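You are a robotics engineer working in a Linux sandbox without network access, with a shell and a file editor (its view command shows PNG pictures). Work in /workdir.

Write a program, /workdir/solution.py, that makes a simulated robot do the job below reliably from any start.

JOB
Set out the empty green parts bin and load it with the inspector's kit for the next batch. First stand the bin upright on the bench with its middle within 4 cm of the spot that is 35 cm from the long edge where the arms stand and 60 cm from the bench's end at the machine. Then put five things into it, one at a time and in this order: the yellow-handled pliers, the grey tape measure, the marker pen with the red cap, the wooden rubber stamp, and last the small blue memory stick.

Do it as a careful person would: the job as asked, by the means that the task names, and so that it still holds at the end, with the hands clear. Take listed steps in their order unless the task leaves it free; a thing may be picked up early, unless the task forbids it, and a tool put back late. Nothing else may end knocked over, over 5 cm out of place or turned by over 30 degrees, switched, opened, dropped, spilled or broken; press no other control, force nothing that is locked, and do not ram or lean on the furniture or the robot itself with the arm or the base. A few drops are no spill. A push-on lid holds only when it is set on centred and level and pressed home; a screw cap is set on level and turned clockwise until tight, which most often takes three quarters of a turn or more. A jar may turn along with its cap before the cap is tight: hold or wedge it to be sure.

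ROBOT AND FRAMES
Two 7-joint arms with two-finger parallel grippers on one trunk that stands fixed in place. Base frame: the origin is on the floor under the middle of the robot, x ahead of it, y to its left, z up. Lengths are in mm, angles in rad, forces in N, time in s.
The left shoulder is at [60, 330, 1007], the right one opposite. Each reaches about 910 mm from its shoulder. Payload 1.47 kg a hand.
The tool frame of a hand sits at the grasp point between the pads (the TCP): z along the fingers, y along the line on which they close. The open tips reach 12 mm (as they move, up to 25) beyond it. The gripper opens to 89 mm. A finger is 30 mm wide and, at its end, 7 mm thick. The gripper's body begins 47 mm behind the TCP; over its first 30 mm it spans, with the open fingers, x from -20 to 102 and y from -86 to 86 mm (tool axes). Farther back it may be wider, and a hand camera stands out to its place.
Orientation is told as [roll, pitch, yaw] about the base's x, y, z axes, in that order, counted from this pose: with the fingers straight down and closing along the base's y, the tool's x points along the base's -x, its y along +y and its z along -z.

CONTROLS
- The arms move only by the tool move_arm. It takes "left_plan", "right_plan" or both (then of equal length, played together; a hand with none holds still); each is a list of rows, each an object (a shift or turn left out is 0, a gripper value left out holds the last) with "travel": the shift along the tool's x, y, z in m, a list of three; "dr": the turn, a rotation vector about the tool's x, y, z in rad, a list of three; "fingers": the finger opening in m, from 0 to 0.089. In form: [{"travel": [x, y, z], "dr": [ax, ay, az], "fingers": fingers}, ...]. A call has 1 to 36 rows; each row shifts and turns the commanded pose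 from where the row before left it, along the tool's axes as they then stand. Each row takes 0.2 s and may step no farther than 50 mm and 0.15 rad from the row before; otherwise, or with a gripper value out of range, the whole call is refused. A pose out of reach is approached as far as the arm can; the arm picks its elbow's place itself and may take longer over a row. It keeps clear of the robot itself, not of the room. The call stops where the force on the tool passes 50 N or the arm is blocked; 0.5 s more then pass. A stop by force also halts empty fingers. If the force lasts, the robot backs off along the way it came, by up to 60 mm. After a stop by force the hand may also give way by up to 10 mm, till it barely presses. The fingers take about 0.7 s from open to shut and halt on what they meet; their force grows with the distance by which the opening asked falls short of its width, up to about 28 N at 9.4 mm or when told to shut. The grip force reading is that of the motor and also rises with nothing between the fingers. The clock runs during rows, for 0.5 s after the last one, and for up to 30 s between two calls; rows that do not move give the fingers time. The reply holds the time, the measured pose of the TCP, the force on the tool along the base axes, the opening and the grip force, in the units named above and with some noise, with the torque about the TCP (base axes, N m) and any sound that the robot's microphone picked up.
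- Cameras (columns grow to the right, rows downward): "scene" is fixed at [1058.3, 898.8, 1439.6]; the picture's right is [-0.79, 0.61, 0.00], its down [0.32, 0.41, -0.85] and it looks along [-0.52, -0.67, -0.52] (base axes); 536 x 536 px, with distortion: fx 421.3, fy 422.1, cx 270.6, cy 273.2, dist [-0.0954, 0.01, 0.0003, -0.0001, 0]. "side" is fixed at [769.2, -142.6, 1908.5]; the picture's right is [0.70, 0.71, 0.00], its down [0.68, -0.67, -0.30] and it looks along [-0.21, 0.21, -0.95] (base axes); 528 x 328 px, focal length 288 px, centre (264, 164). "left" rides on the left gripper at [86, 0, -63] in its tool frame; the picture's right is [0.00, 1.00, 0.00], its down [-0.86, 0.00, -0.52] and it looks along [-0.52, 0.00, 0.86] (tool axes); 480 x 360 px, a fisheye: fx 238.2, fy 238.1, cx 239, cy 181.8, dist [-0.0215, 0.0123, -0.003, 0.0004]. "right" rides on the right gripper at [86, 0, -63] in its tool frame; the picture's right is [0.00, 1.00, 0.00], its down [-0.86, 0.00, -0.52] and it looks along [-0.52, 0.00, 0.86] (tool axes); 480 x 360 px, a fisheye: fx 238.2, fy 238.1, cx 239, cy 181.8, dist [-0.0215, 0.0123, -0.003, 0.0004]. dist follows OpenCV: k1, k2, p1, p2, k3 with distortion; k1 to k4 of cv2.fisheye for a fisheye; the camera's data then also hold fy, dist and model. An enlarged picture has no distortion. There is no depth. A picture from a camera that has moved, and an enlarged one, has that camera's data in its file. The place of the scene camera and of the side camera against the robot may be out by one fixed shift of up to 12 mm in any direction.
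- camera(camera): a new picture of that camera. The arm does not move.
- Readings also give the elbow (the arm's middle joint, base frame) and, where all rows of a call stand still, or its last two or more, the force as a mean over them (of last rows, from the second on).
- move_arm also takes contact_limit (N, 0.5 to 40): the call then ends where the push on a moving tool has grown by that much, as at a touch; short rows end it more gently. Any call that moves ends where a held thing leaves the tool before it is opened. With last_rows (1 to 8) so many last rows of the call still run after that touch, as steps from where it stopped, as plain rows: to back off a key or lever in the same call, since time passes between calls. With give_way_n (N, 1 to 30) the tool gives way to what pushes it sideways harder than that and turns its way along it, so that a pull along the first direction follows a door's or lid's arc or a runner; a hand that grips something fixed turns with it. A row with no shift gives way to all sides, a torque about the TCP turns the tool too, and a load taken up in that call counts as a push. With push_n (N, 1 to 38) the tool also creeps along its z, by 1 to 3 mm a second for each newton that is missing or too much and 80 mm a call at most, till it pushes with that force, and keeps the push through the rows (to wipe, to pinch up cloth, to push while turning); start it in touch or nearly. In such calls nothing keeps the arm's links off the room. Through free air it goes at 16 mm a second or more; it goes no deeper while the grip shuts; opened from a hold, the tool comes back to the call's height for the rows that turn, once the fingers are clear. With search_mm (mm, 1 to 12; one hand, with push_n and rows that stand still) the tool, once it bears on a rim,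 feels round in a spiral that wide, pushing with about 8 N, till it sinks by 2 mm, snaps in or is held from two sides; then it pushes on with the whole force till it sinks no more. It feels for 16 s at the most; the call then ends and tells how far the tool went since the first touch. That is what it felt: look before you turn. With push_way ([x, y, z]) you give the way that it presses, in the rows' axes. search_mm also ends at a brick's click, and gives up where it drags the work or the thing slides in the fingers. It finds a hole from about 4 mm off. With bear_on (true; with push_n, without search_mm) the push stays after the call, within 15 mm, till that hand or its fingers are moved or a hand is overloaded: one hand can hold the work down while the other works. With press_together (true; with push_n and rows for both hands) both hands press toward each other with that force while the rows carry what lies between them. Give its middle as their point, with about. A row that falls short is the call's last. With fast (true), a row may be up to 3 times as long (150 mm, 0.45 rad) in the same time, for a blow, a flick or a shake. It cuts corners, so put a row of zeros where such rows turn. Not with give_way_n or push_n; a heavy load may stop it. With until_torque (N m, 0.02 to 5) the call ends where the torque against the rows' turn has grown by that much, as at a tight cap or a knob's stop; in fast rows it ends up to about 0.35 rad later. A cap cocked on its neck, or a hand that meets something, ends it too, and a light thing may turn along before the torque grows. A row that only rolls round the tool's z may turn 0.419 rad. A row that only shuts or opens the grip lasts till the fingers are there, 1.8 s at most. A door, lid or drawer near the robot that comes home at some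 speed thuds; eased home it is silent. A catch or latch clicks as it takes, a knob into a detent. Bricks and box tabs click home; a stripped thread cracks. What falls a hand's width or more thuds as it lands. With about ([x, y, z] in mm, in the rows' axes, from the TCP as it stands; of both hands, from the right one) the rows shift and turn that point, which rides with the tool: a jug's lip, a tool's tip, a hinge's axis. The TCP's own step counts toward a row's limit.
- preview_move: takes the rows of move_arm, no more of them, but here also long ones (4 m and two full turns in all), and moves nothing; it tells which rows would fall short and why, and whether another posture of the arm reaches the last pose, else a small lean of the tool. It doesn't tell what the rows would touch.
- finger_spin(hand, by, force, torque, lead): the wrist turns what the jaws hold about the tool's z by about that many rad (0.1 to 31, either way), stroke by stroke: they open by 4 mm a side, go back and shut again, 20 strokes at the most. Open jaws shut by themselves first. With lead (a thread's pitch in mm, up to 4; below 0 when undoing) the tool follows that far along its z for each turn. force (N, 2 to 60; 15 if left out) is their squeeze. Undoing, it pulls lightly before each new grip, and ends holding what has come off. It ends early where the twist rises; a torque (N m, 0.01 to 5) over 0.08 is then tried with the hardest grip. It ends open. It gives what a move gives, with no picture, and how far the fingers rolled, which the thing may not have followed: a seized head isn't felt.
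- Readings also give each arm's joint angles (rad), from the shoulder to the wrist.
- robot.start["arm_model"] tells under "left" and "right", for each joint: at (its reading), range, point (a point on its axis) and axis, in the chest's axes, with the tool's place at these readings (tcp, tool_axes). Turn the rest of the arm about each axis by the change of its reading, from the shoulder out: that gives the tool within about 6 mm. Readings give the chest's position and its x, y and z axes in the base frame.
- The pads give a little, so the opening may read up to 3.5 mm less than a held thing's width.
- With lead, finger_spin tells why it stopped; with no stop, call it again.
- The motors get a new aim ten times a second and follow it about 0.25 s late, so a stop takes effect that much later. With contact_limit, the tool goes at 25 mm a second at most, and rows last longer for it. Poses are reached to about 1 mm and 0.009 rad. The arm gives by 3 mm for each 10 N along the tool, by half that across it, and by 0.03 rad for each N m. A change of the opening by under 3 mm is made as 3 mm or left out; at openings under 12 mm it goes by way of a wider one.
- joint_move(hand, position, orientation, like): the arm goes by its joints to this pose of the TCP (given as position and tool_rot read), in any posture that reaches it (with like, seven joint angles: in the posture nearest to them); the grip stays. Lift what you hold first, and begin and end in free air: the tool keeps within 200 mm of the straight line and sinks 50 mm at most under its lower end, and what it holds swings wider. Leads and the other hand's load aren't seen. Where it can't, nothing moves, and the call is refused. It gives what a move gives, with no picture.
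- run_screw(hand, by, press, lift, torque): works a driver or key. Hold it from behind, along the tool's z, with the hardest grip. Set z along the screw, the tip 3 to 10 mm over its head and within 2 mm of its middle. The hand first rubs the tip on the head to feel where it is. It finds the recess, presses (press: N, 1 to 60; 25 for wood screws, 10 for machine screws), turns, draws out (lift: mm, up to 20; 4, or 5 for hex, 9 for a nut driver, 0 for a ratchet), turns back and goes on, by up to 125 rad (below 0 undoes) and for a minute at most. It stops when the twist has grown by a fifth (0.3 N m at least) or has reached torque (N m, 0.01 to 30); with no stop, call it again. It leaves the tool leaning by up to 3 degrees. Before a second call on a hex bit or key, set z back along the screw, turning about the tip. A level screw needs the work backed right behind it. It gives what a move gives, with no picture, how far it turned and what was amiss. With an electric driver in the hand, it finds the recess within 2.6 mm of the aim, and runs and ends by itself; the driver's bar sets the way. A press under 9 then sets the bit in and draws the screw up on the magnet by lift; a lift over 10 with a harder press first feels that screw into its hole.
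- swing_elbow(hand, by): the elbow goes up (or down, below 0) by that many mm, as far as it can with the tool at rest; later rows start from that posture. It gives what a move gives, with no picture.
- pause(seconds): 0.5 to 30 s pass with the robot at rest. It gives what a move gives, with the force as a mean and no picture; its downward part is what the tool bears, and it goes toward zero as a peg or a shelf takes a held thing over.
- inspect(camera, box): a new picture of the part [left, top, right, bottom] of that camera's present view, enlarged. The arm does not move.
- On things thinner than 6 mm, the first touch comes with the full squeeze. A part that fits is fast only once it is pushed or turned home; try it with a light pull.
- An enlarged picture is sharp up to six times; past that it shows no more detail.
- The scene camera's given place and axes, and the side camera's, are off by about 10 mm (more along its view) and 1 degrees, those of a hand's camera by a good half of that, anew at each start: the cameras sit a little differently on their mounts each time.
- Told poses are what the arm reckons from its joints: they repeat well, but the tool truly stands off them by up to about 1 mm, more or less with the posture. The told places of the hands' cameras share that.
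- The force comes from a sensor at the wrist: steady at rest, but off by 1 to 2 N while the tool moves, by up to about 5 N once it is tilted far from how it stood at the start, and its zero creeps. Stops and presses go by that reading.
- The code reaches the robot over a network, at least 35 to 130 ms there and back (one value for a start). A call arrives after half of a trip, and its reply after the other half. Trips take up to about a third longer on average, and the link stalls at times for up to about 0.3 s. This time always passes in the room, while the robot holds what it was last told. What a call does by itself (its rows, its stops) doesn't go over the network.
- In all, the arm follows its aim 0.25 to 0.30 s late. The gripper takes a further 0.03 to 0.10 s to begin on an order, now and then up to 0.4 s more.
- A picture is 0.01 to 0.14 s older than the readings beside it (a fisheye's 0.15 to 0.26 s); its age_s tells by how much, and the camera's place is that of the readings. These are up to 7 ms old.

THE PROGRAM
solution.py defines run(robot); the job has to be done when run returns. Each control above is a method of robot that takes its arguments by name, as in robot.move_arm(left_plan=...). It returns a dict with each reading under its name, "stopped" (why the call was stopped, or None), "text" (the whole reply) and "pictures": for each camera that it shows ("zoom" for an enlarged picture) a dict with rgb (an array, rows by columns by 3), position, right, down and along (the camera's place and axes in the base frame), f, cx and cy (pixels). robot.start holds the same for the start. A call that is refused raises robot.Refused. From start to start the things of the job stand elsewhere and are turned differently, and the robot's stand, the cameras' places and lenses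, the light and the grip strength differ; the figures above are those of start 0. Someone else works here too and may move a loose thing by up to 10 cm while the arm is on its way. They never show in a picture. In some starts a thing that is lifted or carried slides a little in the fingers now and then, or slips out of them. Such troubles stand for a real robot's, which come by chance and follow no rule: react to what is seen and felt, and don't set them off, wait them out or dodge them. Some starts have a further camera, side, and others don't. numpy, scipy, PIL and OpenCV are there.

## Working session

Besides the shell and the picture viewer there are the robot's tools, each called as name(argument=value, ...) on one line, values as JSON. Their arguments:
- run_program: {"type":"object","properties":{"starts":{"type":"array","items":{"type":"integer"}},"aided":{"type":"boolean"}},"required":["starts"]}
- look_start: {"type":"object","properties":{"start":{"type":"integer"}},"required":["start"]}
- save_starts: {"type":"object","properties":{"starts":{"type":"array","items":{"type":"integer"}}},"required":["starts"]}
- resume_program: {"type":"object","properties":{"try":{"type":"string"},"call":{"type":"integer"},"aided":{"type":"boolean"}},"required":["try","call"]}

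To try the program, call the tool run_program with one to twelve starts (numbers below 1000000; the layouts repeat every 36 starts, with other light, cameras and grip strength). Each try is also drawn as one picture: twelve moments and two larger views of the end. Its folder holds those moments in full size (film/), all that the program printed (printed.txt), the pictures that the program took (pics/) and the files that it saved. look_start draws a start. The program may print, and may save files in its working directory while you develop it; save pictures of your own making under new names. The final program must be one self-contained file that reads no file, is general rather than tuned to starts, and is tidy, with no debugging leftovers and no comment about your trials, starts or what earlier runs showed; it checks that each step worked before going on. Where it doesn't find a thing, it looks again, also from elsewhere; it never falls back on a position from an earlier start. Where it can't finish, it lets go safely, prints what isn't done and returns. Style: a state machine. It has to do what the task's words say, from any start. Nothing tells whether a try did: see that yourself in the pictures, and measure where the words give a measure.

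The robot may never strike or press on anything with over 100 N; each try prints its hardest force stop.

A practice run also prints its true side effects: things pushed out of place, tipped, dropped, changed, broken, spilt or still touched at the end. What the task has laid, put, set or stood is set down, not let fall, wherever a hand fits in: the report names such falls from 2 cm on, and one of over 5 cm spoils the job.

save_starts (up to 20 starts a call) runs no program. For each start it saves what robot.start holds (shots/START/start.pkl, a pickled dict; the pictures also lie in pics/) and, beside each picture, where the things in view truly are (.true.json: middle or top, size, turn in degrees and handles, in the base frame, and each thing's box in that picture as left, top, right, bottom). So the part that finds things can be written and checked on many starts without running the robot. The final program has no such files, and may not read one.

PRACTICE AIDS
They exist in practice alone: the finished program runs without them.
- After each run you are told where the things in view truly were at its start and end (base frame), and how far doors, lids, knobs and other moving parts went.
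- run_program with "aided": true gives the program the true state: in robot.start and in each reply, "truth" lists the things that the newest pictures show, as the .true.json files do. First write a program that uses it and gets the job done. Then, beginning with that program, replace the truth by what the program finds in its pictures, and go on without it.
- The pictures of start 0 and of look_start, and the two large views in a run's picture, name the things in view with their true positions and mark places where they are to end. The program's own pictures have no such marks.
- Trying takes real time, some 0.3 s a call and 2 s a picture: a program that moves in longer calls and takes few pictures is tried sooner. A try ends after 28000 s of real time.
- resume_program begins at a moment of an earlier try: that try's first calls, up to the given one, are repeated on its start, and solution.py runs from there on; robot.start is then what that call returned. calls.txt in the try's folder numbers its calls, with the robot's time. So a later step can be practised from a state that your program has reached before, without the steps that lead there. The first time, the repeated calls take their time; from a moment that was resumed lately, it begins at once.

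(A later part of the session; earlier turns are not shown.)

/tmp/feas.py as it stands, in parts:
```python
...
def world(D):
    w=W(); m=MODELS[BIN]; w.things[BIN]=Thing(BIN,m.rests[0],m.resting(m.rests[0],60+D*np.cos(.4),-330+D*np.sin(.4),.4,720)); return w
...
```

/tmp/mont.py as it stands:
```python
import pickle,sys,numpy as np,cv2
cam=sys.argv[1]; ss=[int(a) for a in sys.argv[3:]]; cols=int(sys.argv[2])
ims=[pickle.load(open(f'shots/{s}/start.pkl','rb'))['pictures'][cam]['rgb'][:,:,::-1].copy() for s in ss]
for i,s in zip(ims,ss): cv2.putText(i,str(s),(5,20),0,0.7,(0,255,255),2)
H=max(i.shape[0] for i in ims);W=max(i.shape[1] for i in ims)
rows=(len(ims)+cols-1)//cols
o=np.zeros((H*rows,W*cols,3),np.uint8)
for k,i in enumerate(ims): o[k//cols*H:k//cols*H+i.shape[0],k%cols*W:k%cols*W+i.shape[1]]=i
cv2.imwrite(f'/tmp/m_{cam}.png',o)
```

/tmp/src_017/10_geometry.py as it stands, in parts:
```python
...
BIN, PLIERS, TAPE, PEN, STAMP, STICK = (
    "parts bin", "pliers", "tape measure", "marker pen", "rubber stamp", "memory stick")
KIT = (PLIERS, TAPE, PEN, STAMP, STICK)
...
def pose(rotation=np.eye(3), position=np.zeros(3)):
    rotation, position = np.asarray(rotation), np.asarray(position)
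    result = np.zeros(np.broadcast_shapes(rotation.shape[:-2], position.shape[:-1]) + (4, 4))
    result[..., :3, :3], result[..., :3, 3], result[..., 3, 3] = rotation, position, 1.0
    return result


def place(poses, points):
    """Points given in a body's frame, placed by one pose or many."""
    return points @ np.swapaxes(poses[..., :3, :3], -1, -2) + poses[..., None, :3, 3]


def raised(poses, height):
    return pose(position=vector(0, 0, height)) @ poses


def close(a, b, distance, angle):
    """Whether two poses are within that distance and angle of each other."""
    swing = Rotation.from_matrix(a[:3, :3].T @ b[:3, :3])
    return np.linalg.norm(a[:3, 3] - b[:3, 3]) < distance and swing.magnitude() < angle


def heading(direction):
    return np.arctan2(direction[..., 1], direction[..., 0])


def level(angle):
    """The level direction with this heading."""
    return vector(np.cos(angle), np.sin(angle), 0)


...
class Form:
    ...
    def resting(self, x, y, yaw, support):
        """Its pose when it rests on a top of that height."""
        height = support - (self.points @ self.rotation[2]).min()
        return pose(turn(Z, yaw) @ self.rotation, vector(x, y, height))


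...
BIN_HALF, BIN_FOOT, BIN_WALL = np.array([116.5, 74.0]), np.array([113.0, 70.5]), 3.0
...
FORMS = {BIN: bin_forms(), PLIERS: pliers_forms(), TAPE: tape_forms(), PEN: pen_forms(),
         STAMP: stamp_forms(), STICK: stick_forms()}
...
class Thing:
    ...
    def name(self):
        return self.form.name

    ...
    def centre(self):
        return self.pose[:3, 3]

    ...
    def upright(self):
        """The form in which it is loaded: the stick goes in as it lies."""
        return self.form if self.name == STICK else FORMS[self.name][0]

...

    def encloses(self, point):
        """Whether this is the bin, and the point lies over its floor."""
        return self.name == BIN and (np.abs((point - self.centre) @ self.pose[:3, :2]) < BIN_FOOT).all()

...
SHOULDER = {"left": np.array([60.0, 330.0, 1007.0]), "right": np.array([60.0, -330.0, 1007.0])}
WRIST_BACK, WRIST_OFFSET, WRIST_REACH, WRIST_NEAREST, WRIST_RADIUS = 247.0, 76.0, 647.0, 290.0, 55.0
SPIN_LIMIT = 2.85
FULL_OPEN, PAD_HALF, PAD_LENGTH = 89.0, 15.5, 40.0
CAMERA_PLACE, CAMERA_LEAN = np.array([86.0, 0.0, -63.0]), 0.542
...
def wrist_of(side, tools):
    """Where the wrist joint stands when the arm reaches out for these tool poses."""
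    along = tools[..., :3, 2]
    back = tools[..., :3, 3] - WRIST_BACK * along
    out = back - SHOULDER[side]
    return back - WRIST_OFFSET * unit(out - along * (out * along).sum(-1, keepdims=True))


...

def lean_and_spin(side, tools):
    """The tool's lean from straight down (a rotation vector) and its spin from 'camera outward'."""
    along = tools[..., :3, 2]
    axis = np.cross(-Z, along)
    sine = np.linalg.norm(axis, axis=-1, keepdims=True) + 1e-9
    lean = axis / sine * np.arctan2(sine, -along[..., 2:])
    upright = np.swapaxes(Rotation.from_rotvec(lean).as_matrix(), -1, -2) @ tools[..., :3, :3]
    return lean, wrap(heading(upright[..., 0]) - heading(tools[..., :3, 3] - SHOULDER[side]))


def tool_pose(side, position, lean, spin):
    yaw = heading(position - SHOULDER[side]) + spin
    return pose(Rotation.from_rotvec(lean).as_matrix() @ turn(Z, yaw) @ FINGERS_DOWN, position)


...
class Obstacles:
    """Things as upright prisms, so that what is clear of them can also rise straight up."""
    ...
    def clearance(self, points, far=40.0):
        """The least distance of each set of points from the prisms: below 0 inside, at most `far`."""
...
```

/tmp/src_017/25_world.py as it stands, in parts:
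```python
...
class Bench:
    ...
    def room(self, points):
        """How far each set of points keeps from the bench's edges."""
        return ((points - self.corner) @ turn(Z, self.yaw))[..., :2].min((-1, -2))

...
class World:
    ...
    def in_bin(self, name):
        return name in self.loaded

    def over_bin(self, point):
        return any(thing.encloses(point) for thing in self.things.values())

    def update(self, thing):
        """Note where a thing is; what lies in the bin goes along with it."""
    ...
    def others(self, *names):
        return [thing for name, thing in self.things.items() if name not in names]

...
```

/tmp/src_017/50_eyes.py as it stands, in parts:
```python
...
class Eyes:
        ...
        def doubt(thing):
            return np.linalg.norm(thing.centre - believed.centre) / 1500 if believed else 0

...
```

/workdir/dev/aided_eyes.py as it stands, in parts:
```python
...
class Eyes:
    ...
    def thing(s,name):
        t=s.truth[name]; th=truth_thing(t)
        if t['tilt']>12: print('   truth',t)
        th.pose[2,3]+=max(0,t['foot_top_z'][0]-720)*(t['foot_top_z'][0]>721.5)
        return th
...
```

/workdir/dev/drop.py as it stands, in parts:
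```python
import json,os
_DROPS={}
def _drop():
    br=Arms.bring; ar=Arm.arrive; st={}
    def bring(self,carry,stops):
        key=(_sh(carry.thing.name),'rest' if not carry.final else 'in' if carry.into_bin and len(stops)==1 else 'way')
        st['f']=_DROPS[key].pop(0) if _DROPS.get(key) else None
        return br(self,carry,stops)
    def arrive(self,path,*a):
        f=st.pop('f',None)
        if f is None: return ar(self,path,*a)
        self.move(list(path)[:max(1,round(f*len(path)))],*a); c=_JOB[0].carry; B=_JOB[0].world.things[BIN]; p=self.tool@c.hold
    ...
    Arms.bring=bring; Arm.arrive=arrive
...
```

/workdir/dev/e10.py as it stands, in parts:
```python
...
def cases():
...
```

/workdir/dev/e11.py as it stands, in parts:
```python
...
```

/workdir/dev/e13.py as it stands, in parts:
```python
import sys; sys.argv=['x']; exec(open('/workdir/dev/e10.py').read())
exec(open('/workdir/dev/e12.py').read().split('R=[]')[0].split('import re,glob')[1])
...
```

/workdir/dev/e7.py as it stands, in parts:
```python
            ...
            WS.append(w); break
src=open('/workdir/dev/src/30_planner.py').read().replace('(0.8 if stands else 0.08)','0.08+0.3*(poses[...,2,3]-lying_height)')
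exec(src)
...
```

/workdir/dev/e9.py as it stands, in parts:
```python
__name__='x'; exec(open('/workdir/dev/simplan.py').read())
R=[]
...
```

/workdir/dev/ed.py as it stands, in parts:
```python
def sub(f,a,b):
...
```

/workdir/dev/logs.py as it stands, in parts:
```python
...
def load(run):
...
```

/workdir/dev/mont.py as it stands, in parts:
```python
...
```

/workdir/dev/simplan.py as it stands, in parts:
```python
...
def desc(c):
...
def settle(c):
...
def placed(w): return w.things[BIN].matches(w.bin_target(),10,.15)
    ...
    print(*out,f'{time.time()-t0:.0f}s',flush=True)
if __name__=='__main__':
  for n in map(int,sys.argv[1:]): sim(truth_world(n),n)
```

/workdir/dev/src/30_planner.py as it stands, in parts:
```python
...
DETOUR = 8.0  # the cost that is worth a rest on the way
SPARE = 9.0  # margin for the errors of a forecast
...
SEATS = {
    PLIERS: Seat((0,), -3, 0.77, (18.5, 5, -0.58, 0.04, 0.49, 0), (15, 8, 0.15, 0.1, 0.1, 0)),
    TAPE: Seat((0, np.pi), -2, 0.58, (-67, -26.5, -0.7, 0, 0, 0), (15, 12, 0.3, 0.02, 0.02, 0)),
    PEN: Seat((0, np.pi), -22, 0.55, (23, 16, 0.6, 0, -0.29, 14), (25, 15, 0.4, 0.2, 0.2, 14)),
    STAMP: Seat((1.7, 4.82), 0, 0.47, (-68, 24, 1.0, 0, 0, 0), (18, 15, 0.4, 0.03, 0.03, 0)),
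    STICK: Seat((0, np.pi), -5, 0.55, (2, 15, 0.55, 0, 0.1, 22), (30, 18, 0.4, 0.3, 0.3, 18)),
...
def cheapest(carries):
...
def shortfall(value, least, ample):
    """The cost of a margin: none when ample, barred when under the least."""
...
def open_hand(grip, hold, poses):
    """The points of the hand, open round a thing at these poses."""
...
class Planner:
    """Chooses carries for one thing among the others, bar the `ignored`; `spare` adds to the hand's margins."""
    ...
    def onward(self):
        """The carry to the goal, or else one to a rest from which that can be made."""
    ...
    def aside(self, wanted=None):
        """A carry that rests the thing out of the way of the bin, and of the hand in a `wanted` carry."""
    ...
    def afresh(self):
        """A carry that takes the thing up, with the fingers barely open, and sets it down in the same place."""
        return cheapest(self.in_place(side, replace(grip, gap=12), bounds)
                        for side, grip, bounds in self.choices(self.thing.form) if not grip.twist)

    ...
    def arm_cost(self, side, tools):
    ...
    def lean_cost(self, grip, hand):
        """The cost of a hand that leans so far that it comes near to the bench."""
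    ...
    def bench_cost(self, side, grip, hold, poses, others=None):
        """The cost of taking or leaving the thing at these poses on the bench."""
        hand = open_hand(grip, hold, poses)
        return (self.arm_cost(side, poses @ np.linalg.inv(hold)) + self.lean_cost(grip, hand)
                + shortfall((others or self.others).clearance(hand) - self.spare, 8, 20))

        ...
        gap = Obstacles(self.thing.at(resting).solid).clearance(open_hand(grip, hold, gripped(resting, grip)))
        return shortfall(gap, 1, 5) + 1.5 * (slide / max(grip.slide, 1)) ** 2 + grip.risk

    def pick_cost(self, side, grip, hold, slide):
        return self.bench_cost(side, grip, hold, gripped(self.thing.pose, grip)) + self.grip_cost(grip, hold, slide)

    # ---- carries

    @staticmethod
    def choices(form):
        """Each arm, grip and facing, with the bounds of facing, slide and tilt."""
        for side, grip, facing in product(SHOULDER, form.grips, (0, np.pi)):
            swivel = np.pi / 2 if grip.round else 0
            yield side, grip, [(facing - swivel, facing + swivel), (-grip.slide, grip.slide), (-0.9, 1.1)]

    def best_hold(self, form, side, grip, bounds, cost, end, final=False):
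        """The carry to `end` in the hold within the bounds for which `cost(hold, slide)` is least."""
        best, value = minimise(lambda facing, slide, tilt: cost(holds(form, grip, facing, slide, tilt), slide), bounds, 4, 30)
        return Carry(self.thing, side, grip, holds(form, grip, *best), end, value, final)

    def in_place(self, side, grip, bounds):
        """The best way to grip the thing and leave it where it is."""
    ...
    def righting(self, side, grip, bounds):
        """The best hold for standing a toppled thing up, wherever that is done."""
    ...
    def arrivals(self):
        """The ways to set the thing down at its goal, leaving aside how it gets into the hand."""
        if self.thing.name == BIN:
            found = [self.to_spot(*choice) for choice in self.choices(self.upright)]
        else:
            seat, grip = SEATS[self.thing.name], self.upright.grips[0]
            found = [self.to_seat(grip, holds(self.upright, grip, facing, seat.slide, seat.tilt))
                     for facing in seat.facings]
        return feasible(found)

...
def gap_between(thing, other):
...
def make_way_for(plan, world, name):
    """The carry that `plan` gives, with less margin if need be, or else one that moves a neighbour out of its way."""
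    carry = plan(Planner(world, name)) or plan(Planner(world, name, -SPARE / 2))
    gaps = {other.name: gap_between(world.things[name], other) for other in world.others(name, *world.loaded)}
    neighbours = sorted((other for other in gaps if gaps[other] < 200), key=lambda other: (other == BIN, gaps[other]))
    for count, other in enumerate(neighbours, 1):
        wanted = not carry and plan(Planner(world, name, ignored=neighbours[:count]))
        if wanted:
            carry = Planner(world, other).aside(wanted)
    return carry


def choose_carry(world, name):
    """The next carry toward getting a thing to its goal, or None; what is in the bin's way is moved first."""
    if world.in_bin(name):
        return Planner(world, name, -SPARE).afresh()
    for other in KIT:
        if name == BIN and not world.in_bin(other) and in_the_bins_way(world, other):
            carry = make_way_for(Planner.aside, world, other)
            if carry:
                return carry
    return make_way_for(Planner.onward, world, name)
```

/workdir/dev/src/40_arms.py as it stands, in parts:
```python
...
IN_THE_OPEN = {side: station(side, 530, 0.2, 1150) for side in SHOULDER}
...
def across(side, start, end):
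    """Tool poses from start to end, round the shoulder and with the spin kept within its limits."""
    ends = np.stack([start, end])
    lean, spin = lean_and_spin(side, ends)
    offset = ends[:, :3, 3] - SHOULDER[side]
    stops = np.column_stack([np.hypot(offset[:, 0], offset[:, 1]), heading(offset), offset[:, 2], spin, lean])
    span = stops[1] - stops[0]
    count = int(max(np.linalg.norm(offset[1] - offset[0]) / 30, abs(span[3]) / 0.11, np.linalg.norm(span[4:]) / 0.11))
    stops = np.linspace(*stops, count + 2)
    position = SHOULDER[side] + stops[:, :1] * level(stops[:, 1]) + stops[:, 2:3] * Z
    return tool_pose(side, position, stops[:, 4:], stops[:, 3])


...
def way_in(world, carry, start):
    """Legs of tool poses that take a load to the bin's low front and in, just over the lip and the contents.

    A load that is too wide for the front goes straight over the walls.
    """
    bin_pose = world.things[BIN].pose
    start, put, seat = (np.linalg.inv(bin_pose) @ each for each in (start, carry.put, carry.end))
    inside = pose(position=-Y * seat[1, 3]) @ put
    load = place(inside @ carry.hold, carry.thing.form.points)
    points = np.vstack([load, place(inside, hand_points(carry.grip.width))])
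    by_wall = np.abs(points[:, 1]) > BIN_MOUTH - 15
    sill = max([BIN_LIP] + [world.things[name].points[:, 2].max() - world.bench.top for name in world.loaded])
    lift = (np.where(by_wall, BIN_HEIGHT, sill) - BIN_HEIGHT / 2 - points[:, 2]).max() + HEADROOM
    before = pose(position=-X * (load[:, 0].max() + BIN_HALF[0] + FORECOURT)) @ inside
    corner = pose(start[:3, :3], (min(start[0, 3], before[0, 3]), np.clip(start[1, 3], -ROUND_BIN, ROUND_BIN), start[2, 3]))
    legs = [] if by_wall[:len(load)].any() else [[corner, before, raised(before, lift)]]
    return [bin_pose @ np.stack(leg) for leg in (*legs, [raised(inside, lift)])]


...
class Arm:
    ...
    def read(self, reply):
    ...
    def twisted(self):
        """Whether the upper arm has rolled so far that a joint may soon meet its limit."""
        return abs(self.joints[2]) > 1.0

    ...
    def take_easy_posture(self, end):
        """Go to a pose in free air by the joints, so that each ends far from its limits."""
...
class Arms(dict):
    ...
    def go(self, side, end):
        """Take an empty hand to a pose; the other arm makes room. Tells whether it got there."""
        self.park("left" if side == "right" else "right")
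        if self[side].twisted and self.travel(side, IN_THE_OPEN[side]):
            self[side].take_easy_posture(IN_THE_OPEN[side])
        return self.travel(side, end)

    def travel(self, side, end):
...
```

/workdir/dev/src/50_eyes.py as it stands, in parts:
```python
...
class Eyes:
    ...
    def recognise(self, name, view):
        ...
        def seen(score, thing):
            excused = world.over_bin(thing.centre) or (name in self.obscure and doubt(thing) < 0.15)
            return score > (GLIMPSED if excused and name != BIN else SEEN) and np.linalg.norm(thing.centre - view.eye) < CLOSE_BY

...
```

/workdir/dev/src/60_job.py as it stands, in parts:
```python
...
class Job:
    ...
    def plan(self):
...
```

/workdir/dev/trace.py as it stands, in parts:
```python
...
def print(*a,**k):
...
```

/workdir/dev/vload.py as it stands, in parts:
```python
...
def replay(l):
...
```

```bash
cd /workdir/dev; cat logs.py; cat > e14.py <<'P'
exec(open('/workdir/dev/simplan.py').read().split("if __name__")[0])
L=load('022_start6'); l=L[32]
w,v=replay(l); w.loader='right'
for k,t in w.things.items(): print(k,FORMS[k].index(t.form),t.centre,round(np.degrees(t.yaw)),k in w.loaded)
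for ign in ((),(BIN,)):
  P=Planner(w,STAMP,ignored=ign)
  print([round(float(P.in_place(*c).cost),1) for c in P.choices(P.thing.form)])
  print([round(float(P.righting(*c).cost),1) for c in P.choices(P.thing.form)])
  print([round(float(a.cost),1) for a in P.arrivals()])
  c=P.onward(); print(desc(c))
P
OMP_NUM_THREADS=1 python e14.py
```

```text
import pickle,sys,glob
sys.path.insert(0,'/workdir/dev')
from mont import mont
def load(run):
    L=[]
    with open(f'/workdir/runs/{run}/log.pkl','rb') as f:
        while True:
            try: L.append(pickle.load(f))
            except EOFError: return L
parts bin 0 [813.33 -11.13 784.4 ] 17 False
pliers 0 [829.18   3.93 732.4 ] 166 True
tape measure 0 [758.7  -54.71 758.4 ] -24 True
marker pen 0 [833.19   9.04 747.9 ] 38 True
rubber stamp 1 [ 644.6  -144.45  737.9 ] -12 False
memory stick 0 [ 672.46 -193.19  726.4 ] 99 False
[117.8, 121.0, 115.4, 118.1, 118.8, 118.1, 117.8, 120.3, 115.4, 117.4, 117.4, 118.1]
[1009.1, 1009.1, 1009.1, 1009.1, 0.0, 0.0, 1009.1, 1009.1, 1009.1, 1009.1, 0.0, 0.0]
[0.6, 0.6]
NONE
[117.7, 121.0, 115.0, 118.1, 118.8, 118.1, 117.7, 120.3, 115.0, 117.4, 117.4, 118.1]
[1009.1, 1009.1, 1009.1, 1009.1, 0.0, 0.0, 1009.1, 1009.1, 1009.1, 1009.1, 0.0, 0.0]
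[0.6, 0.6]
NONE
```

View /workdir/runs/022_start9/film.png

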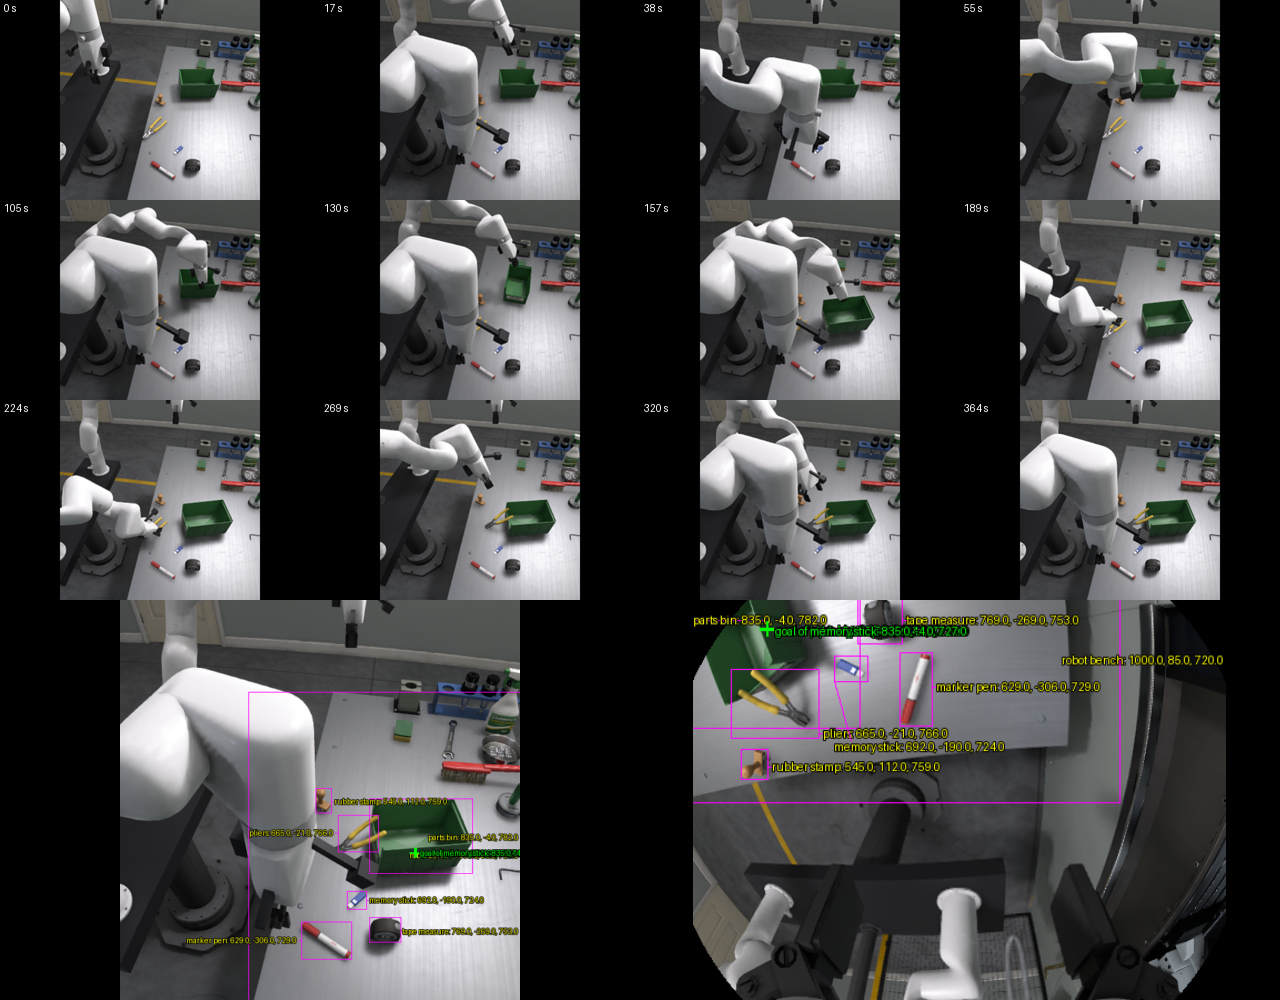

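```bash
cd /workdir/dev; cat stress.py; cat par.sh; cat e8.py | head -40
```

```text
__name__='x'; exec(open('/workdir/dev/simplan.py').read())
def free(w,th,gap=2):
    o=w.others(th.name)
    return Obstacles([p for t in o for p in t.parts]).clearance(th.points*(1,1,0)+(0,0,700))>gap and Obstacles(th.parts).clearance(np.vstack([t.points for t in o])*(1,1,0)+(0,0,700))>gap and w.bench.room(th.centre[None])>15
def scatter(w,k,rng,a,b,r,anyform):
    for _ in range(200):
        f=FORMS[k][rng.integers(len(FORMS[k]))] if anyform and rng.random()<.6 else FORMS[k][0]
        p=a+(b-a)*rng.random()+r*np.sqrt(rng.random())*level(rng.uniform(0,7))
        th=Thing(f,f.resting(p[0],p[1],w.things[k].yaw+rng.uniform(-1,1)*(np.pi if anyform else 1.5),720))
        if free(w,th,2 if anyform else 10): w.update(th); return f"[{k.split()[-1][:4]} f{FORMS[k].index(f)} {p[0]:.0f},{p[1]:.0f},{np.degrees(th.yaw):.0f}]"
    return ''
def stress(seed):
    rng=np.random.default_rng(seed); w=truth_world(seed%36); t0=time.time(); out=[f'{seed} {w.loader[0]}']; n=Counter()
    k=(BIN,PLIERS)[rng.integers(2)]; out.append(scatter(w,k,rng,w.things[k].centre,w.things[k].centre,100,False))
    victim=KIT[rng.integers(5)]; res='ok'
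    while True:
        und=[BIN]*(not placed(w))+[k for k in KIT if not w.in_bin(k)]
        if not und: break
        k=und[0]; n[k]+=1
        if n[k]>10: res='LOOP'; break
        if k==victim: victim=None; out.append(scatter(w,k,rng,w.things[k].centre,w.things[BIN].centre,70,True))
        c=choose_carry(w,k); out.append(desc(c))
        if c is None: res='NONE'; break
        w.update(settle(c))
    if res!='ok': pickle.dump((w.bench.corner,w.loader,{k:(FORMS[k].index(t.form),t.pose) for k,t in w.things.items()},w.loaded),open(f'/tmp/stress_{seed}.pkl','wb'))
    print(res,*out,f'{time.time()-t0:.0f}s',flush=True)
for s in map(int,sys.argv[1:]): stress(s)
# par.sh script.py 'run prefixes'
export OMP_NUM_THREADS=1; cd /workdir/dev
R=($(python -c "
exec(open('vload.py').read()); print(*runs_of(*'$2'.split()))")); n=$((${#R[@]}/2))
python $1 ${R[@]:0:$n} > /tmp/e1 2>&1 & python $1 ${R[@]:$n} > /tmp/e2 2>&1; wait; cat /tmp/e1 /tmp/e2
__name__='x'; exec(open('/workdir/dev/simplan.py').read())
exec(sys.argv[2])
def filled_world(n,upto):
    w=truth_world(n)
    for k in [BIN]+list(KIT[:upto]):
        for _ in range(6):
            if (placed(w) if k==BIN else w.in_bin(k)): break
            w.update(settle(choose_carry(w,k)))
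    return w
def drop_in(w,k,rng):
    b=w.things[BIN]
    while True:
        f=FORMS[k][rng.integers(len(FORMS[k])) if k!=PLIERS else 0]; p=b.centre+b.pose[:3,:3]@(rng.uniform(-100,60),rng.uniform(-65,65),0)
        th=Thing(f,f.resting(*p[:2],rng.uniform(0,7),w.bench.support(k,p,[b])))
        if (np.abs(place(np.linalg.inv(b.pose),th.points)[:,:2])<BIN_FOOT-BIN_WALL).all() and Obstacles([q for o in w.loaded if o in STANDING for q in w.things[o].parts]+[np.array([[0,0,0.],[1,1,0],[0,1,0]])]).clearance(th.points)>0: return th
for i in map(int,sys.argv[1].split()):
    k=KIT[i]; rng=np.random.default_rng(i); w0=filled_world(5,i); res=Counter(); t0=time.time()
    for j in range(40):
        w=replace(w0,things=dict(w0.things)); th=drop_in(w,k,rng); w.update(th)
        p=Planner(w,k,SP); cs=[p.in_place(s,replace(g,gap=min(g.gap,GAP)),b) for s,g,b in p.choices(th.form)]; c=min(cs,key=lambda c:c.cost)
        res[(FORMS[k].index(th.form),f'{c.side[0]}{c.grip.width}' if c.cost<BARRED else 'no')]+=1
    print(k,sorted(res.items()),f'{time.time()-t0:.0f}s',flush=True)
```

```bash
cd /workdir/dev; cp -r src /tmp/src_022; cp /tmp/c0.pkl /tmp/c1.pkl /workdir/dev/; cat > stress2.py <<'P'
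import sys; A=sys.argv[1:]; sys.argv=['x']; exec(open('/workdir/dev/e10.py').read())
def free(w,th,gap=1):
    o=w.others(th.name)
    return Obstacles([p for t in o for p in t.parts]).clearance(th.points*(1,1,0)+(0,0,700))>gap and Obstacles(th.parts).clearance(np.vstack([t.points for t in o])*(1,1,0)+(0,0,700))>gap and w.bench.room(th.centre[None])>15
CASES=list(cases())
def scene(seed):
    rng=np.random.default_rng(seed); n,w0,c=CASES[seed%len(CASES)]; w=replace(w0,things=dict(w0.things),loaded=set(w0.loaded)); k=c.thing.name; B=w.things[BIN]
    loc=place(np.linalg.inv(B.pose),c.thing.centre[None])[0]; way=place(B.pose,np.array([loc,(min(loc[0],-200),np.clip(loc[1],-150,150),0),(-200,0,0),(-140,0,0)]))
    while True:
        i=rng.integers(3); p=way[i]+(way[i+1]-way[i])*rng.random()+rng.normal(size=3)*25
        f=FORMS[k][rng.integers(len(FORMS[k]))] if rng.random()<.6 else FORMS[k][0]
        th=Thing(f,f.resting(p[0],p[1],rng.uniform(-np.pi,np.pi),720))
        if free(w,th): w.update(th); return n,w,k
def stress(seed):
    n,w,k0=scene(seed); th=w.things[k0]; t0=time.time(); N=Counter(); res='ok'
    out=[f"{seed} L{n} {w.loader[0]} [{k0.split()[-1][:4]} f{FORMS[k0].index(th.form)} {th.centre[0]:.0f},{th.centre[1]:.0f},{np.degrees(th.yaw):.0f}] gaps",*[f'{o.name.split()[-1][:4]}{gap_between(th,o):.0f}' for o in w.others(k0,*w.loaded) if gap_between(th,o)<60],':']
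    while not (w.in_bin(k0) and placed(w)):
        k=k0 if placed(w) else BIN; N[k]+=1
        if N[k]>7: res='LOOP'; break
        c=choose_carry(w,k); out.append(desc(c))
        if c is None: res='NONE'; break
        w.update(settle(c))
    print(res,*out,f'{time.time()-t0:.0f}s',flush=True)
if A and A[0]!='lib':
    for s in map(int,A): stress(s)
P
export OMP_NUM_THREADS=1; (timeout 560 python stress2.py $(seq 0 2 179) > /tmp/s0 2>&1 &) ; timeout 560 python stress2.py $(seq 1 2 179) > /tmp/s1 2>&1; sleep 5; cat /tmp/s0 /tmp/s1 | cut -d' ' -f1 | sort | uniq -c;  cat /tmp/s0 /tmp/s1 | grep -E "^(NONE|LOOP)|bin~" | cut -c1-220
```

```text
    154 ok
ok 4 L0 r [stic f1 695,-44,109] gaps bin5 : bin~l3c3@820,102 stic~r9c5@633,-78L bin>l3c0 stic>r9c4 8s
ok 15 L3 r [plie f4 680,-116,79] gaps bin23 stam17 stic21 : bin~r3c3@733,193 stam~l32c1@598,55 plie~r24c0@680,-116L bin>r3c1 plie~r50c5@628,-124 plie>r50c3 9s
ok 45 L9 r [plie f0 658,-39,107] gaps bin17 stic40 : bin~l3c2@820,221 plie~r50c3@588,-79 bin>l3c0 plie>r50c3 6s
```

```bash
cd /workdir/dev; python - <<'P'
from ed import sub
g='src/10_geometry.py'
sub(g,'''SPIN_LIMIT = 2.85
''','''UPPER_ARM, FOREARM, FOREARM_DROOP = 298.0, 351.0, 0.2
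SPIN_LIMIT, LEAST_BEND = 2.85, 0.14
''')
sub(g,'''def lean_and_spin(side, tools):''','''def wrist_bend(side, tools):
    """How far the wrist is from being straight or bent back, where its joints would have to swing round."""
    out, along = wrist_of(side, tools) - SHOULDER[side], tools[..., :3, 2]
    distance, ahead = np.linalg.norm(out, axis=-1), level(heading(out))
    cosine = (FOREARM ** 2 + distance ** 2 - UPPER_ARM ** 2) / (2 * FOREARM * distance)
    forearm_pitch = np.arcsin(out[..., 2] / distance) - np.arccos(np.minimum(cosine, 1)) - FOREARM_DROOP
    hand_pitch = -np.pi / 2 + np.arctan2((along * ahead).sum(-1), -along[..., 2])
    return forearm_pitch - hand_pitch + 1.5 * (along * np.cross(Z, ahead)).sum(-1) ** 2


def with_bent_wrist(side, tools):
    """The poses, with the hand more upright where the wrist would else be straight."""
    for _ in range(3):
        axis = np.cross(Z, level(heading(tools[..., :3, 3] - SHOULDER[side])))
        swing = 0.65 * np.maximum(LEAST_BEND - wrist_bend(side, tools), 0)[..., None] * axis
        tools = pose(Rotation.from_rotvec(swing).as_matrix() @ tools[..., :3, :3], tools[..., :3, 3])
    return tools


def lean_and_spin(side, tools):''')
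a='src/40_arms.py'
sub(a,'''    """Tool poses from start to end, round the shoulder and with the spin kept within its limits."""''','''    """Tool poses from start to end, round the shoulder and with the wrist kept within its limits."""''')
sub(a,'''    return tool_pose(side, position, stops[:, 4:], stops[:, 3])''','''    return with_bent_wrist(side, tool_pose(side, position, stops[:, 4:], stops[:, 3]))''')
sub(a,'''    """Legs of tool poses that take a load to the bin's low front and in, just over the lip and the contents.

    A load that is too wide for the front goes straight over the walls.
    """''','''    """Two legs of tool poses: to the bin's low front, and in, just over the lip and the contents."""''')
sub(a,'''    legs = [] if by_wall[:len(load)].any() else [[corner, before, raised(before, lift)]]
    return [bin_pose @ np.stack(leg) for leg in (*legs, [raised(inside, lift)])]''','''    return [bin_pose @ np.stack(leg) for leg in ([corner, before, raised(before, lift)], [raised(inside, lift)])]''')
sub(a,'''        """Whether the upper arm has rolled so far that a joint may soon meet its limit."""
        return abs(self.joints[2]) > 1.0''','''        """Whether the upper arm has rolled, or the wrist flipped, so that a joint may soon meet its limit."""
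        return abs(self.joints[2]) > 1.0 or (abs(self.joints[4]) > 1.0 and self.joints[5] < 0)''')
sub(a,'''        if self[side].twisted and self.travel(side, IN_THE_OPEN[side]):
            self[side].take_easy_posture(IN_THE_OPEN[side])
''','''        if self[side].twisted:
            self.travel(side, IN_THE_OPEN[side])
            if close(self[side].tool, IN_THE_OPEN[side], 160, 1.0):
                self[side].take_easy_posture(IN_THE_OPEN[side])
''')
p='src/30_planner.py'
sub(p,'''        hand = open_hand(grip, hold, poses)
        return (self.arm_cost(side, poses @ np.linalg.inv(hold)) + self.lean_cost(grip, hand)
                + shortfall((others or self.others).clearance(hand) - self.spare, 8, 20))''','''        hand, tools = open_hand(grip, hold, poses), poses @ np.linalg.inv(hold)
        straight = np.clip((LEAST_BEND + 0.05 - wrist_bend(side, tools)) / 0.2, 0, 2)
        return (self.arm_cost(side, tools) + self.lean_cost(grip, hand) + DETOUR * straight ** 2
                + shortfall((others or self.others).clearance(hand) - self.spare, 8, 20))''')
# narrower fingers with less margin
sub(p,'''        """A carry that takes the thing up, with the fingers barely open, and sets it down in the same place."""
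        return cheapest(self.in_place(side, replace(grip, gap=12), bounds)
                        for side, grip, bounds in self.choices(self.thing.form) if not grip.twist)''','''        """A carry that takes the thing up and sets it down in the same place."""
        return cheapest(self.in_place(side, grip, bounds) for side, grip, bounds in self.choices(self.thing.form)
                        if not grip.twist)''')
sub(p,'''    @staticmethod
    def choices(form):
        """Each arm, grip and facing, with the bounds of facing, slide and tilt."""
        for side, grip, facing in product(SHOULDER, form.grips, (0, np.pi)):''','''    def grips(self, form):
        """With less margin, the fingers also open less."""
        return [replace(grip, gap=grip.gap + min(self.spare, 0)) for grip in form.grips]

    def choices(self, form):
        """Each arm, grip and facing, with the bounds of facing, slide and tilt."""
        for side, grip, facing in product(SHOULDER, self.grips(form), (0, np.pi)):''')
sub(p,"seat, grip = SEATS[self.thing.name], self.upright.grips[0]","seat, grip = SEATS[self.thing.name], self.grips(self.upright)[0]")
sub(p,'''    """The carry that `plan` gives, with less margin if need be, or else one that moves a neighbour out of its way."""
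    carry = plan(Planner(world, name)) or plan(Planner(world, name, -SPARE / 2))
    gaps = {other.name: gap_between(world.things[name], other) for other in world.others(name, *world.loaded)}
    neighbours = sorted((other for other in gaps if gaps[other] < 200), key=lambda other: (other == BIN, gaps[other]))
    for count, other in enumerate(neighbours, 1):
        wanted = not carry and plan(Planner(world, name, ignored=neighbours[:count]))
        if wanted:
            carry = Planner(world, other).aside(wanted)
    return carry
''','''    """The carry that `plan` gives, or else one that moves a neighbour out of its way; with less margin if need be."""
    gaps = {other.name: gap_between(world.things[name], other) for other in world.others(name, *world.loaded)}
    neighbours = sorted((other for other in gaps if gaps[other] < 200), key=lambda other: (other == BIN, gaps[other]))

    def attempts():
        yield plan(Planner(world, name))
        for spare in (-SPARE / 2, -SPARE):
            yield plan(Planner(world, name, spare))
            for count, other in enumerate(neighbours, 1):
                wanted = plan(Planner(world, name, ignored=neighbours[:count]))
                carry = wanted and (Planner(world, other).aside(wanted) or Planner(world, other, spare).aside(wanted))
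                if carry and (carry.thing.form.ajar or not close(carry.end, carry.thing.pose, 25, 0.3)):
                    yield carry

    return next(filter(None, attempts()), None)


def leans_on_bin(world, name):
    """Whether a thing that has fallen reaches over the bin's wall from outside."""
    return name in world.fallen and not world.in_bin(name) and gap_between(world.things[name], world.things[BIN]) < 0
''')
sub(p,'''    for other in KIT:
        if name == BIN and not world''','''    if any(leans_on_bin(world, other) for other in KIT):
        return make_way_for(Planner.aside, world, BIN)
    for other in KIT:
        if name == BIN and not world''')
e='src/50_eyes.py'
sub(e,'''            excused = world.over_bin(thing.centre) or (name in self.obscure and doubt(thing) < 0.15)''','''            stowed = world.over_bin(thing.centre) and name not in world.fallen
            excused = stowed or (name in self.obscure and doubt(thing) < 0.15)''')
P
grep -n "def gap_between" -A3 src/30_planner.py; OMP_NUM_THREADS=1 python e11.py; cat >> e14.py <<'P'
w.bench=Bench(*l['bench'])
for i in range(8):
    k=STAMP if placed(w) else BIN
    t0=time.time(); c=choose_carry(w,k); print(desc(c),round(time.time()-t0))
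    if not c: break
    w.update(settle(c))
    if w.in_bin(STAMP): break
P
OMP_NUM_THREADS=1 python e14.py | tail -8
```

```text
327:def gap_between(thing, other):
328-    return Obstacles(other.parts).clearance(thing.points, 200.0)
329-
330-
('pliers', 2) 36
[[  2.   43.2 144.  144.   15.  161.5 171.1 155.   10. ]
 [  2.   50.3 146.8 146.8  26.5 161.8 172.1 155.   10. ]
 [  2.  108.9 147.3 147.3  36.  162.4 172.3 165.   10. ]]
('tape measure', 2) 36
[[  2.   39.1  97.   97.   12.  105.3 107.  107.    6. ]
 [  2.   60.3  97.   97.   22.5 105.3 107.  107.    6. ]
 [  2.   68.2  97.   97.   31.  105.3 107.  107.    6. ]]
('marker pen', 2) 36
[[  2.   37.   92.4  92.4  14.  103.3 109.8 100.    9. ]
 [  2.   50.1 100.  100.   19.  104.5 110.  100.    9. ]
 [  2.   75.9 121.5 100.   35.  108.2 113.6 110.3  10. ]]
('rubber stamp', 2) 36
[[  2.   37.9 100.  100.   12.  106.7 110.  110.    6. ]
 [  2.   42.6 100.  100.   17.  108.3 110.  110.    6. ]
 [  2.   51.  100.  100.   30.  108.3 110.  110.    6. ]]
('memory stick', 2) 36
[[  2.   41.7 111.  111.   11.  116.1 121.  111.    8. ]
 [  2.   47.3 111.  111.   14.  117.2 121.  111.    8. ]
 [  2.   65.  112.1 111.5  22.  117.5 121.4 111.    8. ]]
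NONE
[117.7, 121.0, 115.0, 118.1, 118.8, 118.1, 117.7, 120.3, 115.0, 117.4, 117.4, 118.1]
[1009.1, 1009.1, 1009.1, 1009.1, 0.0, 0.0, 1009.1, 1009.1, 1009.1, 1009.1, 0.0, 0.0]
[0.6, 0.6]
NONE
stam~r20c6@578,-98L 8
stam~l32c2@580,-91 2
stam>r32c1 0
```

```bash
cd /workdir/dev; python - <<'P'
from ed import sub
g='src/10_geometry.py'
sub(g,'''    def encloses(self, point):
        """Whether this is the bin, and the point lies over its floor."""
        return self.name == BIN and (np.abs((point - self.centre) @ self.pose[:3, :2]) < BIN_FOOT).all()''','''    def encloses(self, points, margin=0.0):
        """Whether this is the bin, and one of the points lies over its floor."""
        offsets = np.abs((points - self.centre) @ self.pose[:3, :2])
        return self.name == BIN and (offsets < BIN_FOOT - margin).all(-1).any()''')
p='src/30_planner.py'
sub(p,"and gap_between(world.things[name], world.things[BIN]) < 0","and world.things[BIN].encloses(world.things[name].points, 6)")
P
cat > plan2.py <<'P'
_DROPPLAN='''
_DROPS.update({('pliers','in'):[rng.uniform(.15,.45)],('pen','in'):[rng.uniform(.1,.4)]})
'''
P
./build.sh truth.py trace.py drop.py plan2.py
```

```text
2045 ../solution.py
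```

run_program(starts=[2,6,9,14,5,11,24,30], aided=true)

```text
start 2: the program ran to its end; ended at 827 s after 424 calls; force stops 0; side effects: none; picture: runs/023_start2/film.png
truly, at the start (base frame, mm): parts bin middle [788.0, 332.0, 782.0], turned 178.0 degrees; robot bench top [1000.0, 135.0, 720.0], turned 180.0 degrees; pliers middle [661.0, 41.0, 728.0], turned 71.0 degrees; tape measure middle [786.0, -144.0, 753.0], turned 79.0 degrees; marker pen middle [679.0, -244.0, 729.0], turned -34.0 degrees; rubber stamp middle [552.0, 194.0, 759.0], turned -152.0 degrees; memory stick middle [700.0, -100.0, 724.0], turned 180.0 degrees
truly, at the end (base frame, mm): parts bin middle [814.0, 31.0, 782.0], turned -70.0 degrees; robot bench top [1000.0, 135.0, 720.0], turned 180.0 degrees; pliers middle [827.0, 40.0, 732.0], turned 168.0 degrees; tape measure middle [758.0, -16.0, 757.0], turned -21.0 degrees; marker pen middle [829.0, 51.0, 747.0], turned 54.0 degrees; rubber stamp middle [741.0, 34.0, 763.0], turned 159.0 degrees; memory stick middle [803.0, 44.0, 746.0], turned -123.0 degrees
The pliers slipped out of the fingers.
The pliers slipped out of the fingers.
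The parts bin slipped out of the fingers.
The pliers slipped out of the fingers.
The marker pen slipped out of the fingers.
The bin stands on its spot, with the kit in it.

start 6: the program ran to its end; ended at 583 s after 299 calls; force stops 0; side effects: none; picture: runs/023_start6/film.png
truly, at the start (base frame, mm): parts bin middle [750.0, 285.0, 782.0], turned -90.0 degrees; robot bench top [1000.0, 85.0, 720.0], turned 180.0 degrees; pliers middle [660.0, 25.0, 728.0], turned -113.0 degrees; tape measure middle [838.0, -218.0, 753.0], turned -137.0 degrees; marker pen middle [591.0, -298.0, 729.0], turned 7.0 degrees; rubber stamp middle [531.0, 59.0, 759.0], turned -73.0 degrees; memory stick middle [674.0, -200.0, 724.0], turned -81.0 degrees
truly, at the end (base frame, mm): parts bin middle [816.0, -8.0, 782.0], turned -73.0 degrees; robot bench top [1000.0, 85.0, 720.0], turned 180.0 degrees; pliers middle [835.0, 11.0, 732.0], turned 165.0 degrees; tape measure middle [758.0, -53.0, 757.0], turned 155.0 degrees; marker pen middle [839.0, 5.0, 746.0], turned 54.0 degrees; rubber stamp middle [745.0, -5.0, 763.0], turned -24.0 degrees; memory stick middle [801.0, 0.0, 745.0], turned -117.0 degrees
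The pliers slipped out of the fingers.
The marker pen slipped out of the fingers.
The marker pen slipped out of the fingers.
The bin stands on its spot, with the kit in it.

start 9: the program ran to its end; ended at 896 s after 461 calls; force stops 0; side effects: none; picture: runs/023_start9/film.png
truly, at the start (base frame, mm): parts bin middle [766.0, 262.0, 782.0], turned 101.0 degrees; robot bench top [1000.0, 85.0, 720.0], turned 180.0 degrees; pliers middle [535.0, -80.0, 728.0], turned -122.0 degrees; tape measure middle [769.0, -269.0, 753.0], turned 3.0 degrees; marker pen middle [629.0, -306.0, 729.0], turned 155.0 degrees; rubber stamp middle [545.0, 112.0, 759.0], turned -26.0 degrees; memory stick middle [692.0, -190.0, 724.0], turned -128.0 degrees
truly, at the end (base frame, mm): parts bin middle [816.0, -12.0, 782.0], turned -73.0 degrees; robot bench top [1000.0, 85.0, 720.0], turned 180.0 degrees; pliers middle [831.0, -7.0, 732.0], turned 165.0 degrees; tape measure middle [758.0, -56.0, 757.0], turned -25.0 degrees; marker pen middle [841.0, 2.0, 748.0], turned 53.0 degrees; rubber stamp middle [743.0, -8.0, 763.0], turned -24.0 degrees; memory stick middle [792.0, 6.0, 741.0], turned -112.0 degrees
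The pliers slipped out of the fingers.
The pliers slipped out of the fingers.
The marker pen slipped out of the fingers.
The marker pen slipped out of the fingers.
The marker pen slipped out of the fingers.
The marker pen slipped out of the fingers.
The bin stands on its spot, with the kit in it.

start 14: the program ran to its end; ended at 667 s after 352 calls; force stops 0; side effects: none; picture: runs/023_start14/film.png
truly, at the start (base frame, mm): parts bin middle [796.0, 373.0, 782.0], turned 1.0 degrees; robot bench top [1000.0, 135.0, 720.0], turned 180.0 degrees; pliers middle [577.0, -29.0, 728.0], turned 36.0 degrees; tape measure middle [908.0, -160.0, 753.0], turned 50.0 degrees; marker pen middle [653.0, -199.0, 729.0], turned 144.0 degrees; rubber stamp middle [633.0, 149.0, 759.0], turned -177.0 degrees; memory stick middle [776.0, -103.0, 724.0], turned -27.0 degrees
truly, at the end (base frame, mm): parts bin middle [818.0, 36.0, 782.0], turned -70.0 degrees; robot bench top [1000.0, 135.0, 720.0], turned 180.0 degrees; pliers middle [831.0, 42.0, 732.0], turned 165.0 degrees; tape measure middle [764.0, -11.0, 757.0], turned -22.0 degrees; marker pen middle [831.0, 57.0, 748.0], turned -126.0 degrees; rubber stamp middle [748.0, 38.0, 763.0], turned 160.0 degrees; memory stick middle [813.0, 57.0, 747.0], turned 52.0 degrees
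The pliers slipped out of the fingers.
The marker pen slipped out of the fingers.
The bin stands on its spot, with the kit in it.

start 5: the program ran to its end; ended at 861 s after 444 calls; force stops 0; side effects: none; picture: runs/023_start5/film.png
truly, at the start (base frame, mm): parts bin middle [750.0, 235.0, 782.0], turned -90.0 degrees; robot bench top [1000.0, 35.0, 720.0], turned -180.0 degrees; pliers middle [534.0, -174.0, 728.0], turned -104.0 degrees; tape measure middle [834.0, -244.0, 753.0], turned 65.0 degrees; marker pen middle [596.0, -295.0, 729.0], turned 8.0 degrees; rubber stamp middle [569.0, -12.0, 759.0], turned -160.0 degrees; memory stick middle [640.0, -225.0, 724.0], turned -95.0 degrees
truly, at the end (base frame, mm): parts bin middle [832.0, -44.0, 782.0], turned -75.0 degrees; robot bench top [1000.0, 35.0, 720.0], turned -180.0 degrees; pliers middle [848.0, -38.0, 732.0], turned 160.0 degrees; tape measure middle [773.0, -86.0, 757.0], turned -27.0 degrees; marker pen middle [846.0, -28.0, 749.0], turned -130.0 degrees; rubber stamp middle [763.0, -38.0, 763.0], turned 156.0 degrees; memory stick middle [817.0, -33.0, 745.0], turned -125.0 degrees
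truly, parts that move: spray bottle trigger turns from 0 (shut) to 20 (open) degrees: -0 at the start, -0 to -0 on the way, -0 at the end
The pliers slipped out of the fingers.
The marker pen slipped out of the fingers.
The bin stands on its spot, with the kit in it.

start 11: the program ran to its end; ended at 458 s after 237 calls; force stops 0; side effects: none; picture: runs/023_start11/film.png
truly, at the start (base frame, mm): parts bin middle [764.0, 121.0, 782.0], turned -46.0 degrees; robot bench top [1000.0, 85.0, 720.0], turned 180.0 degrees; pliers middle [563.0, -140.0, 728.0], turned 97.0 degrees; tape measure middle [823.0, -262.0, 753.0], turned 157.0 degrees; marker pen middle [600.0, -325.0, 729.0], turned 61.0 degrees; rubber stamp middle [544.0, 65.0, 759.0], turned -45.0 degrees; memory stick middle [708.0, -220.0, 724.0], turned -83.0 degrees
truly, at the end (base frame, mm): parts bin middle [816.0, -13.0, 782.0], turned -74.0 degrees; robot bench top [1000.0, 85.0, 720.0], turned 180.0 degrees; pliers middle [836.0, 8.0, 732.0], turned 163.0 degrees; tape measure middle [759.0, -58.0, 757.0], turned 155.0 degrees; marker pen middle [833.0, 7.0, 748.0], turned 52.0 degrees; rubber stamp middle [745.0, -10.0, 763.0], turned -25.0 degrees; memory stick middle [803.0, -3.0, 745.0], turned -118.0 degrees
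The pliers slipped out of the fingers.
The marker pen slipped out of the fingers.
The bin stands on its spot, with the kit in it.

start 24: the program ran to its end; ended at 805 s after 408 calls; force stops 0; side effects: none; picture: runs/023_start24/film.png
truly, at the start (base frame, mm): parts bin middle [855.0, 216.0, 782.0], turned -95.0 degrees; robot bench top [1000.0, 135.0, 720.0], turned 180.0 degrees; pliers middle [584.0, -88.0, 728.0], turned -47.0 degrees; tape measure middle [902.0, -173.0, 753.0], turned 179.0 degrees; marker pen middle [723.0, -297.0, 729.0], turned 61.0 degrees; rubber stamp middle [616.0, 105.0, 759.0], turned -74.0 degrees; memory stick middle [757.0, -112.0, 724.0], turned -21.0 degrees
truly, at the end (base frame, mm): parts bin middle [816.0, 36.0, 782.0], turned -70.0 degrees; robot bench top [1000.0, 135.0, 720.0], turned 180.0 degrees; pliers middle [834.0, 56.0, 732.0], turned 167.0 degrees; tape measure middle [762.0, -12.0, 757.0], turned 158.0 degrees; marker pen middle [837.0, 49.0, 747.0], turned 56.0 degrees; rubber stamp middle [747.0, 35.0, 763.0], turned -22.0 degrees; memory stick middle [814.0, 54.0, 743.0], turned 59.0 degrees
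The parts bin slipped out of the fingers.
The pliers slipped out of the fingers.
The marker pen slipped out of the fingers.
The marker pen slipped out of the fingers.
The bin stands on its spot, with the kit in it.

start 30: the program ran to its end; ended at 702 s after 360 calls; force stops 0; side effects: none; picture: runs/023_start30/film.png
truly, at the start (base frame, mm): parts bin middle [763.0, 143.0, 782.0], turned 95.0 degrees; robot bench top [1000.0, 85.0, 720.0], turned 180.0 degrees; pliers middle [555.0, -100.0, 728.0], turned 50.0 degrees; tape measure middle [808.0, -308.0, 753.0], turned 64.0 degrees; marker pen middle [623.0, -351.0, 729.0], turned -180.0 degrees; rubber stamp middle [535.0, 54.0, 759.0], turned 150.0 degrees; memory stick middle [673.0, -200.0, 724.0], turned -51.0 degrees
truly, at the end (base frame, mm): parts bin middle [816.0, -14.0, 782.0], turned -73.0 degrees; robot bench top [1000.0, 85.0, 720.0], turned 180.0 degrees; pliers middle [834.0, 5.0, 732.0], turned 163.0 degrees; tape measure middle [759.0, -61.0, 757.0], turned -24.0 degrees; marker pen middle [826.0, 2.0, 749.0], turned -128.0 degrees; rubber stamp middle [744.0, -12.0, 763.0], turned 156.0 degrees; memory stick middle [808.0, 6.0, 745.0], turned 57.0 degrees
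The pliers slipped out of the fingers.
The marker pen slipped out of the fingers.
The bin stands on its spot, with the kit in it.
```

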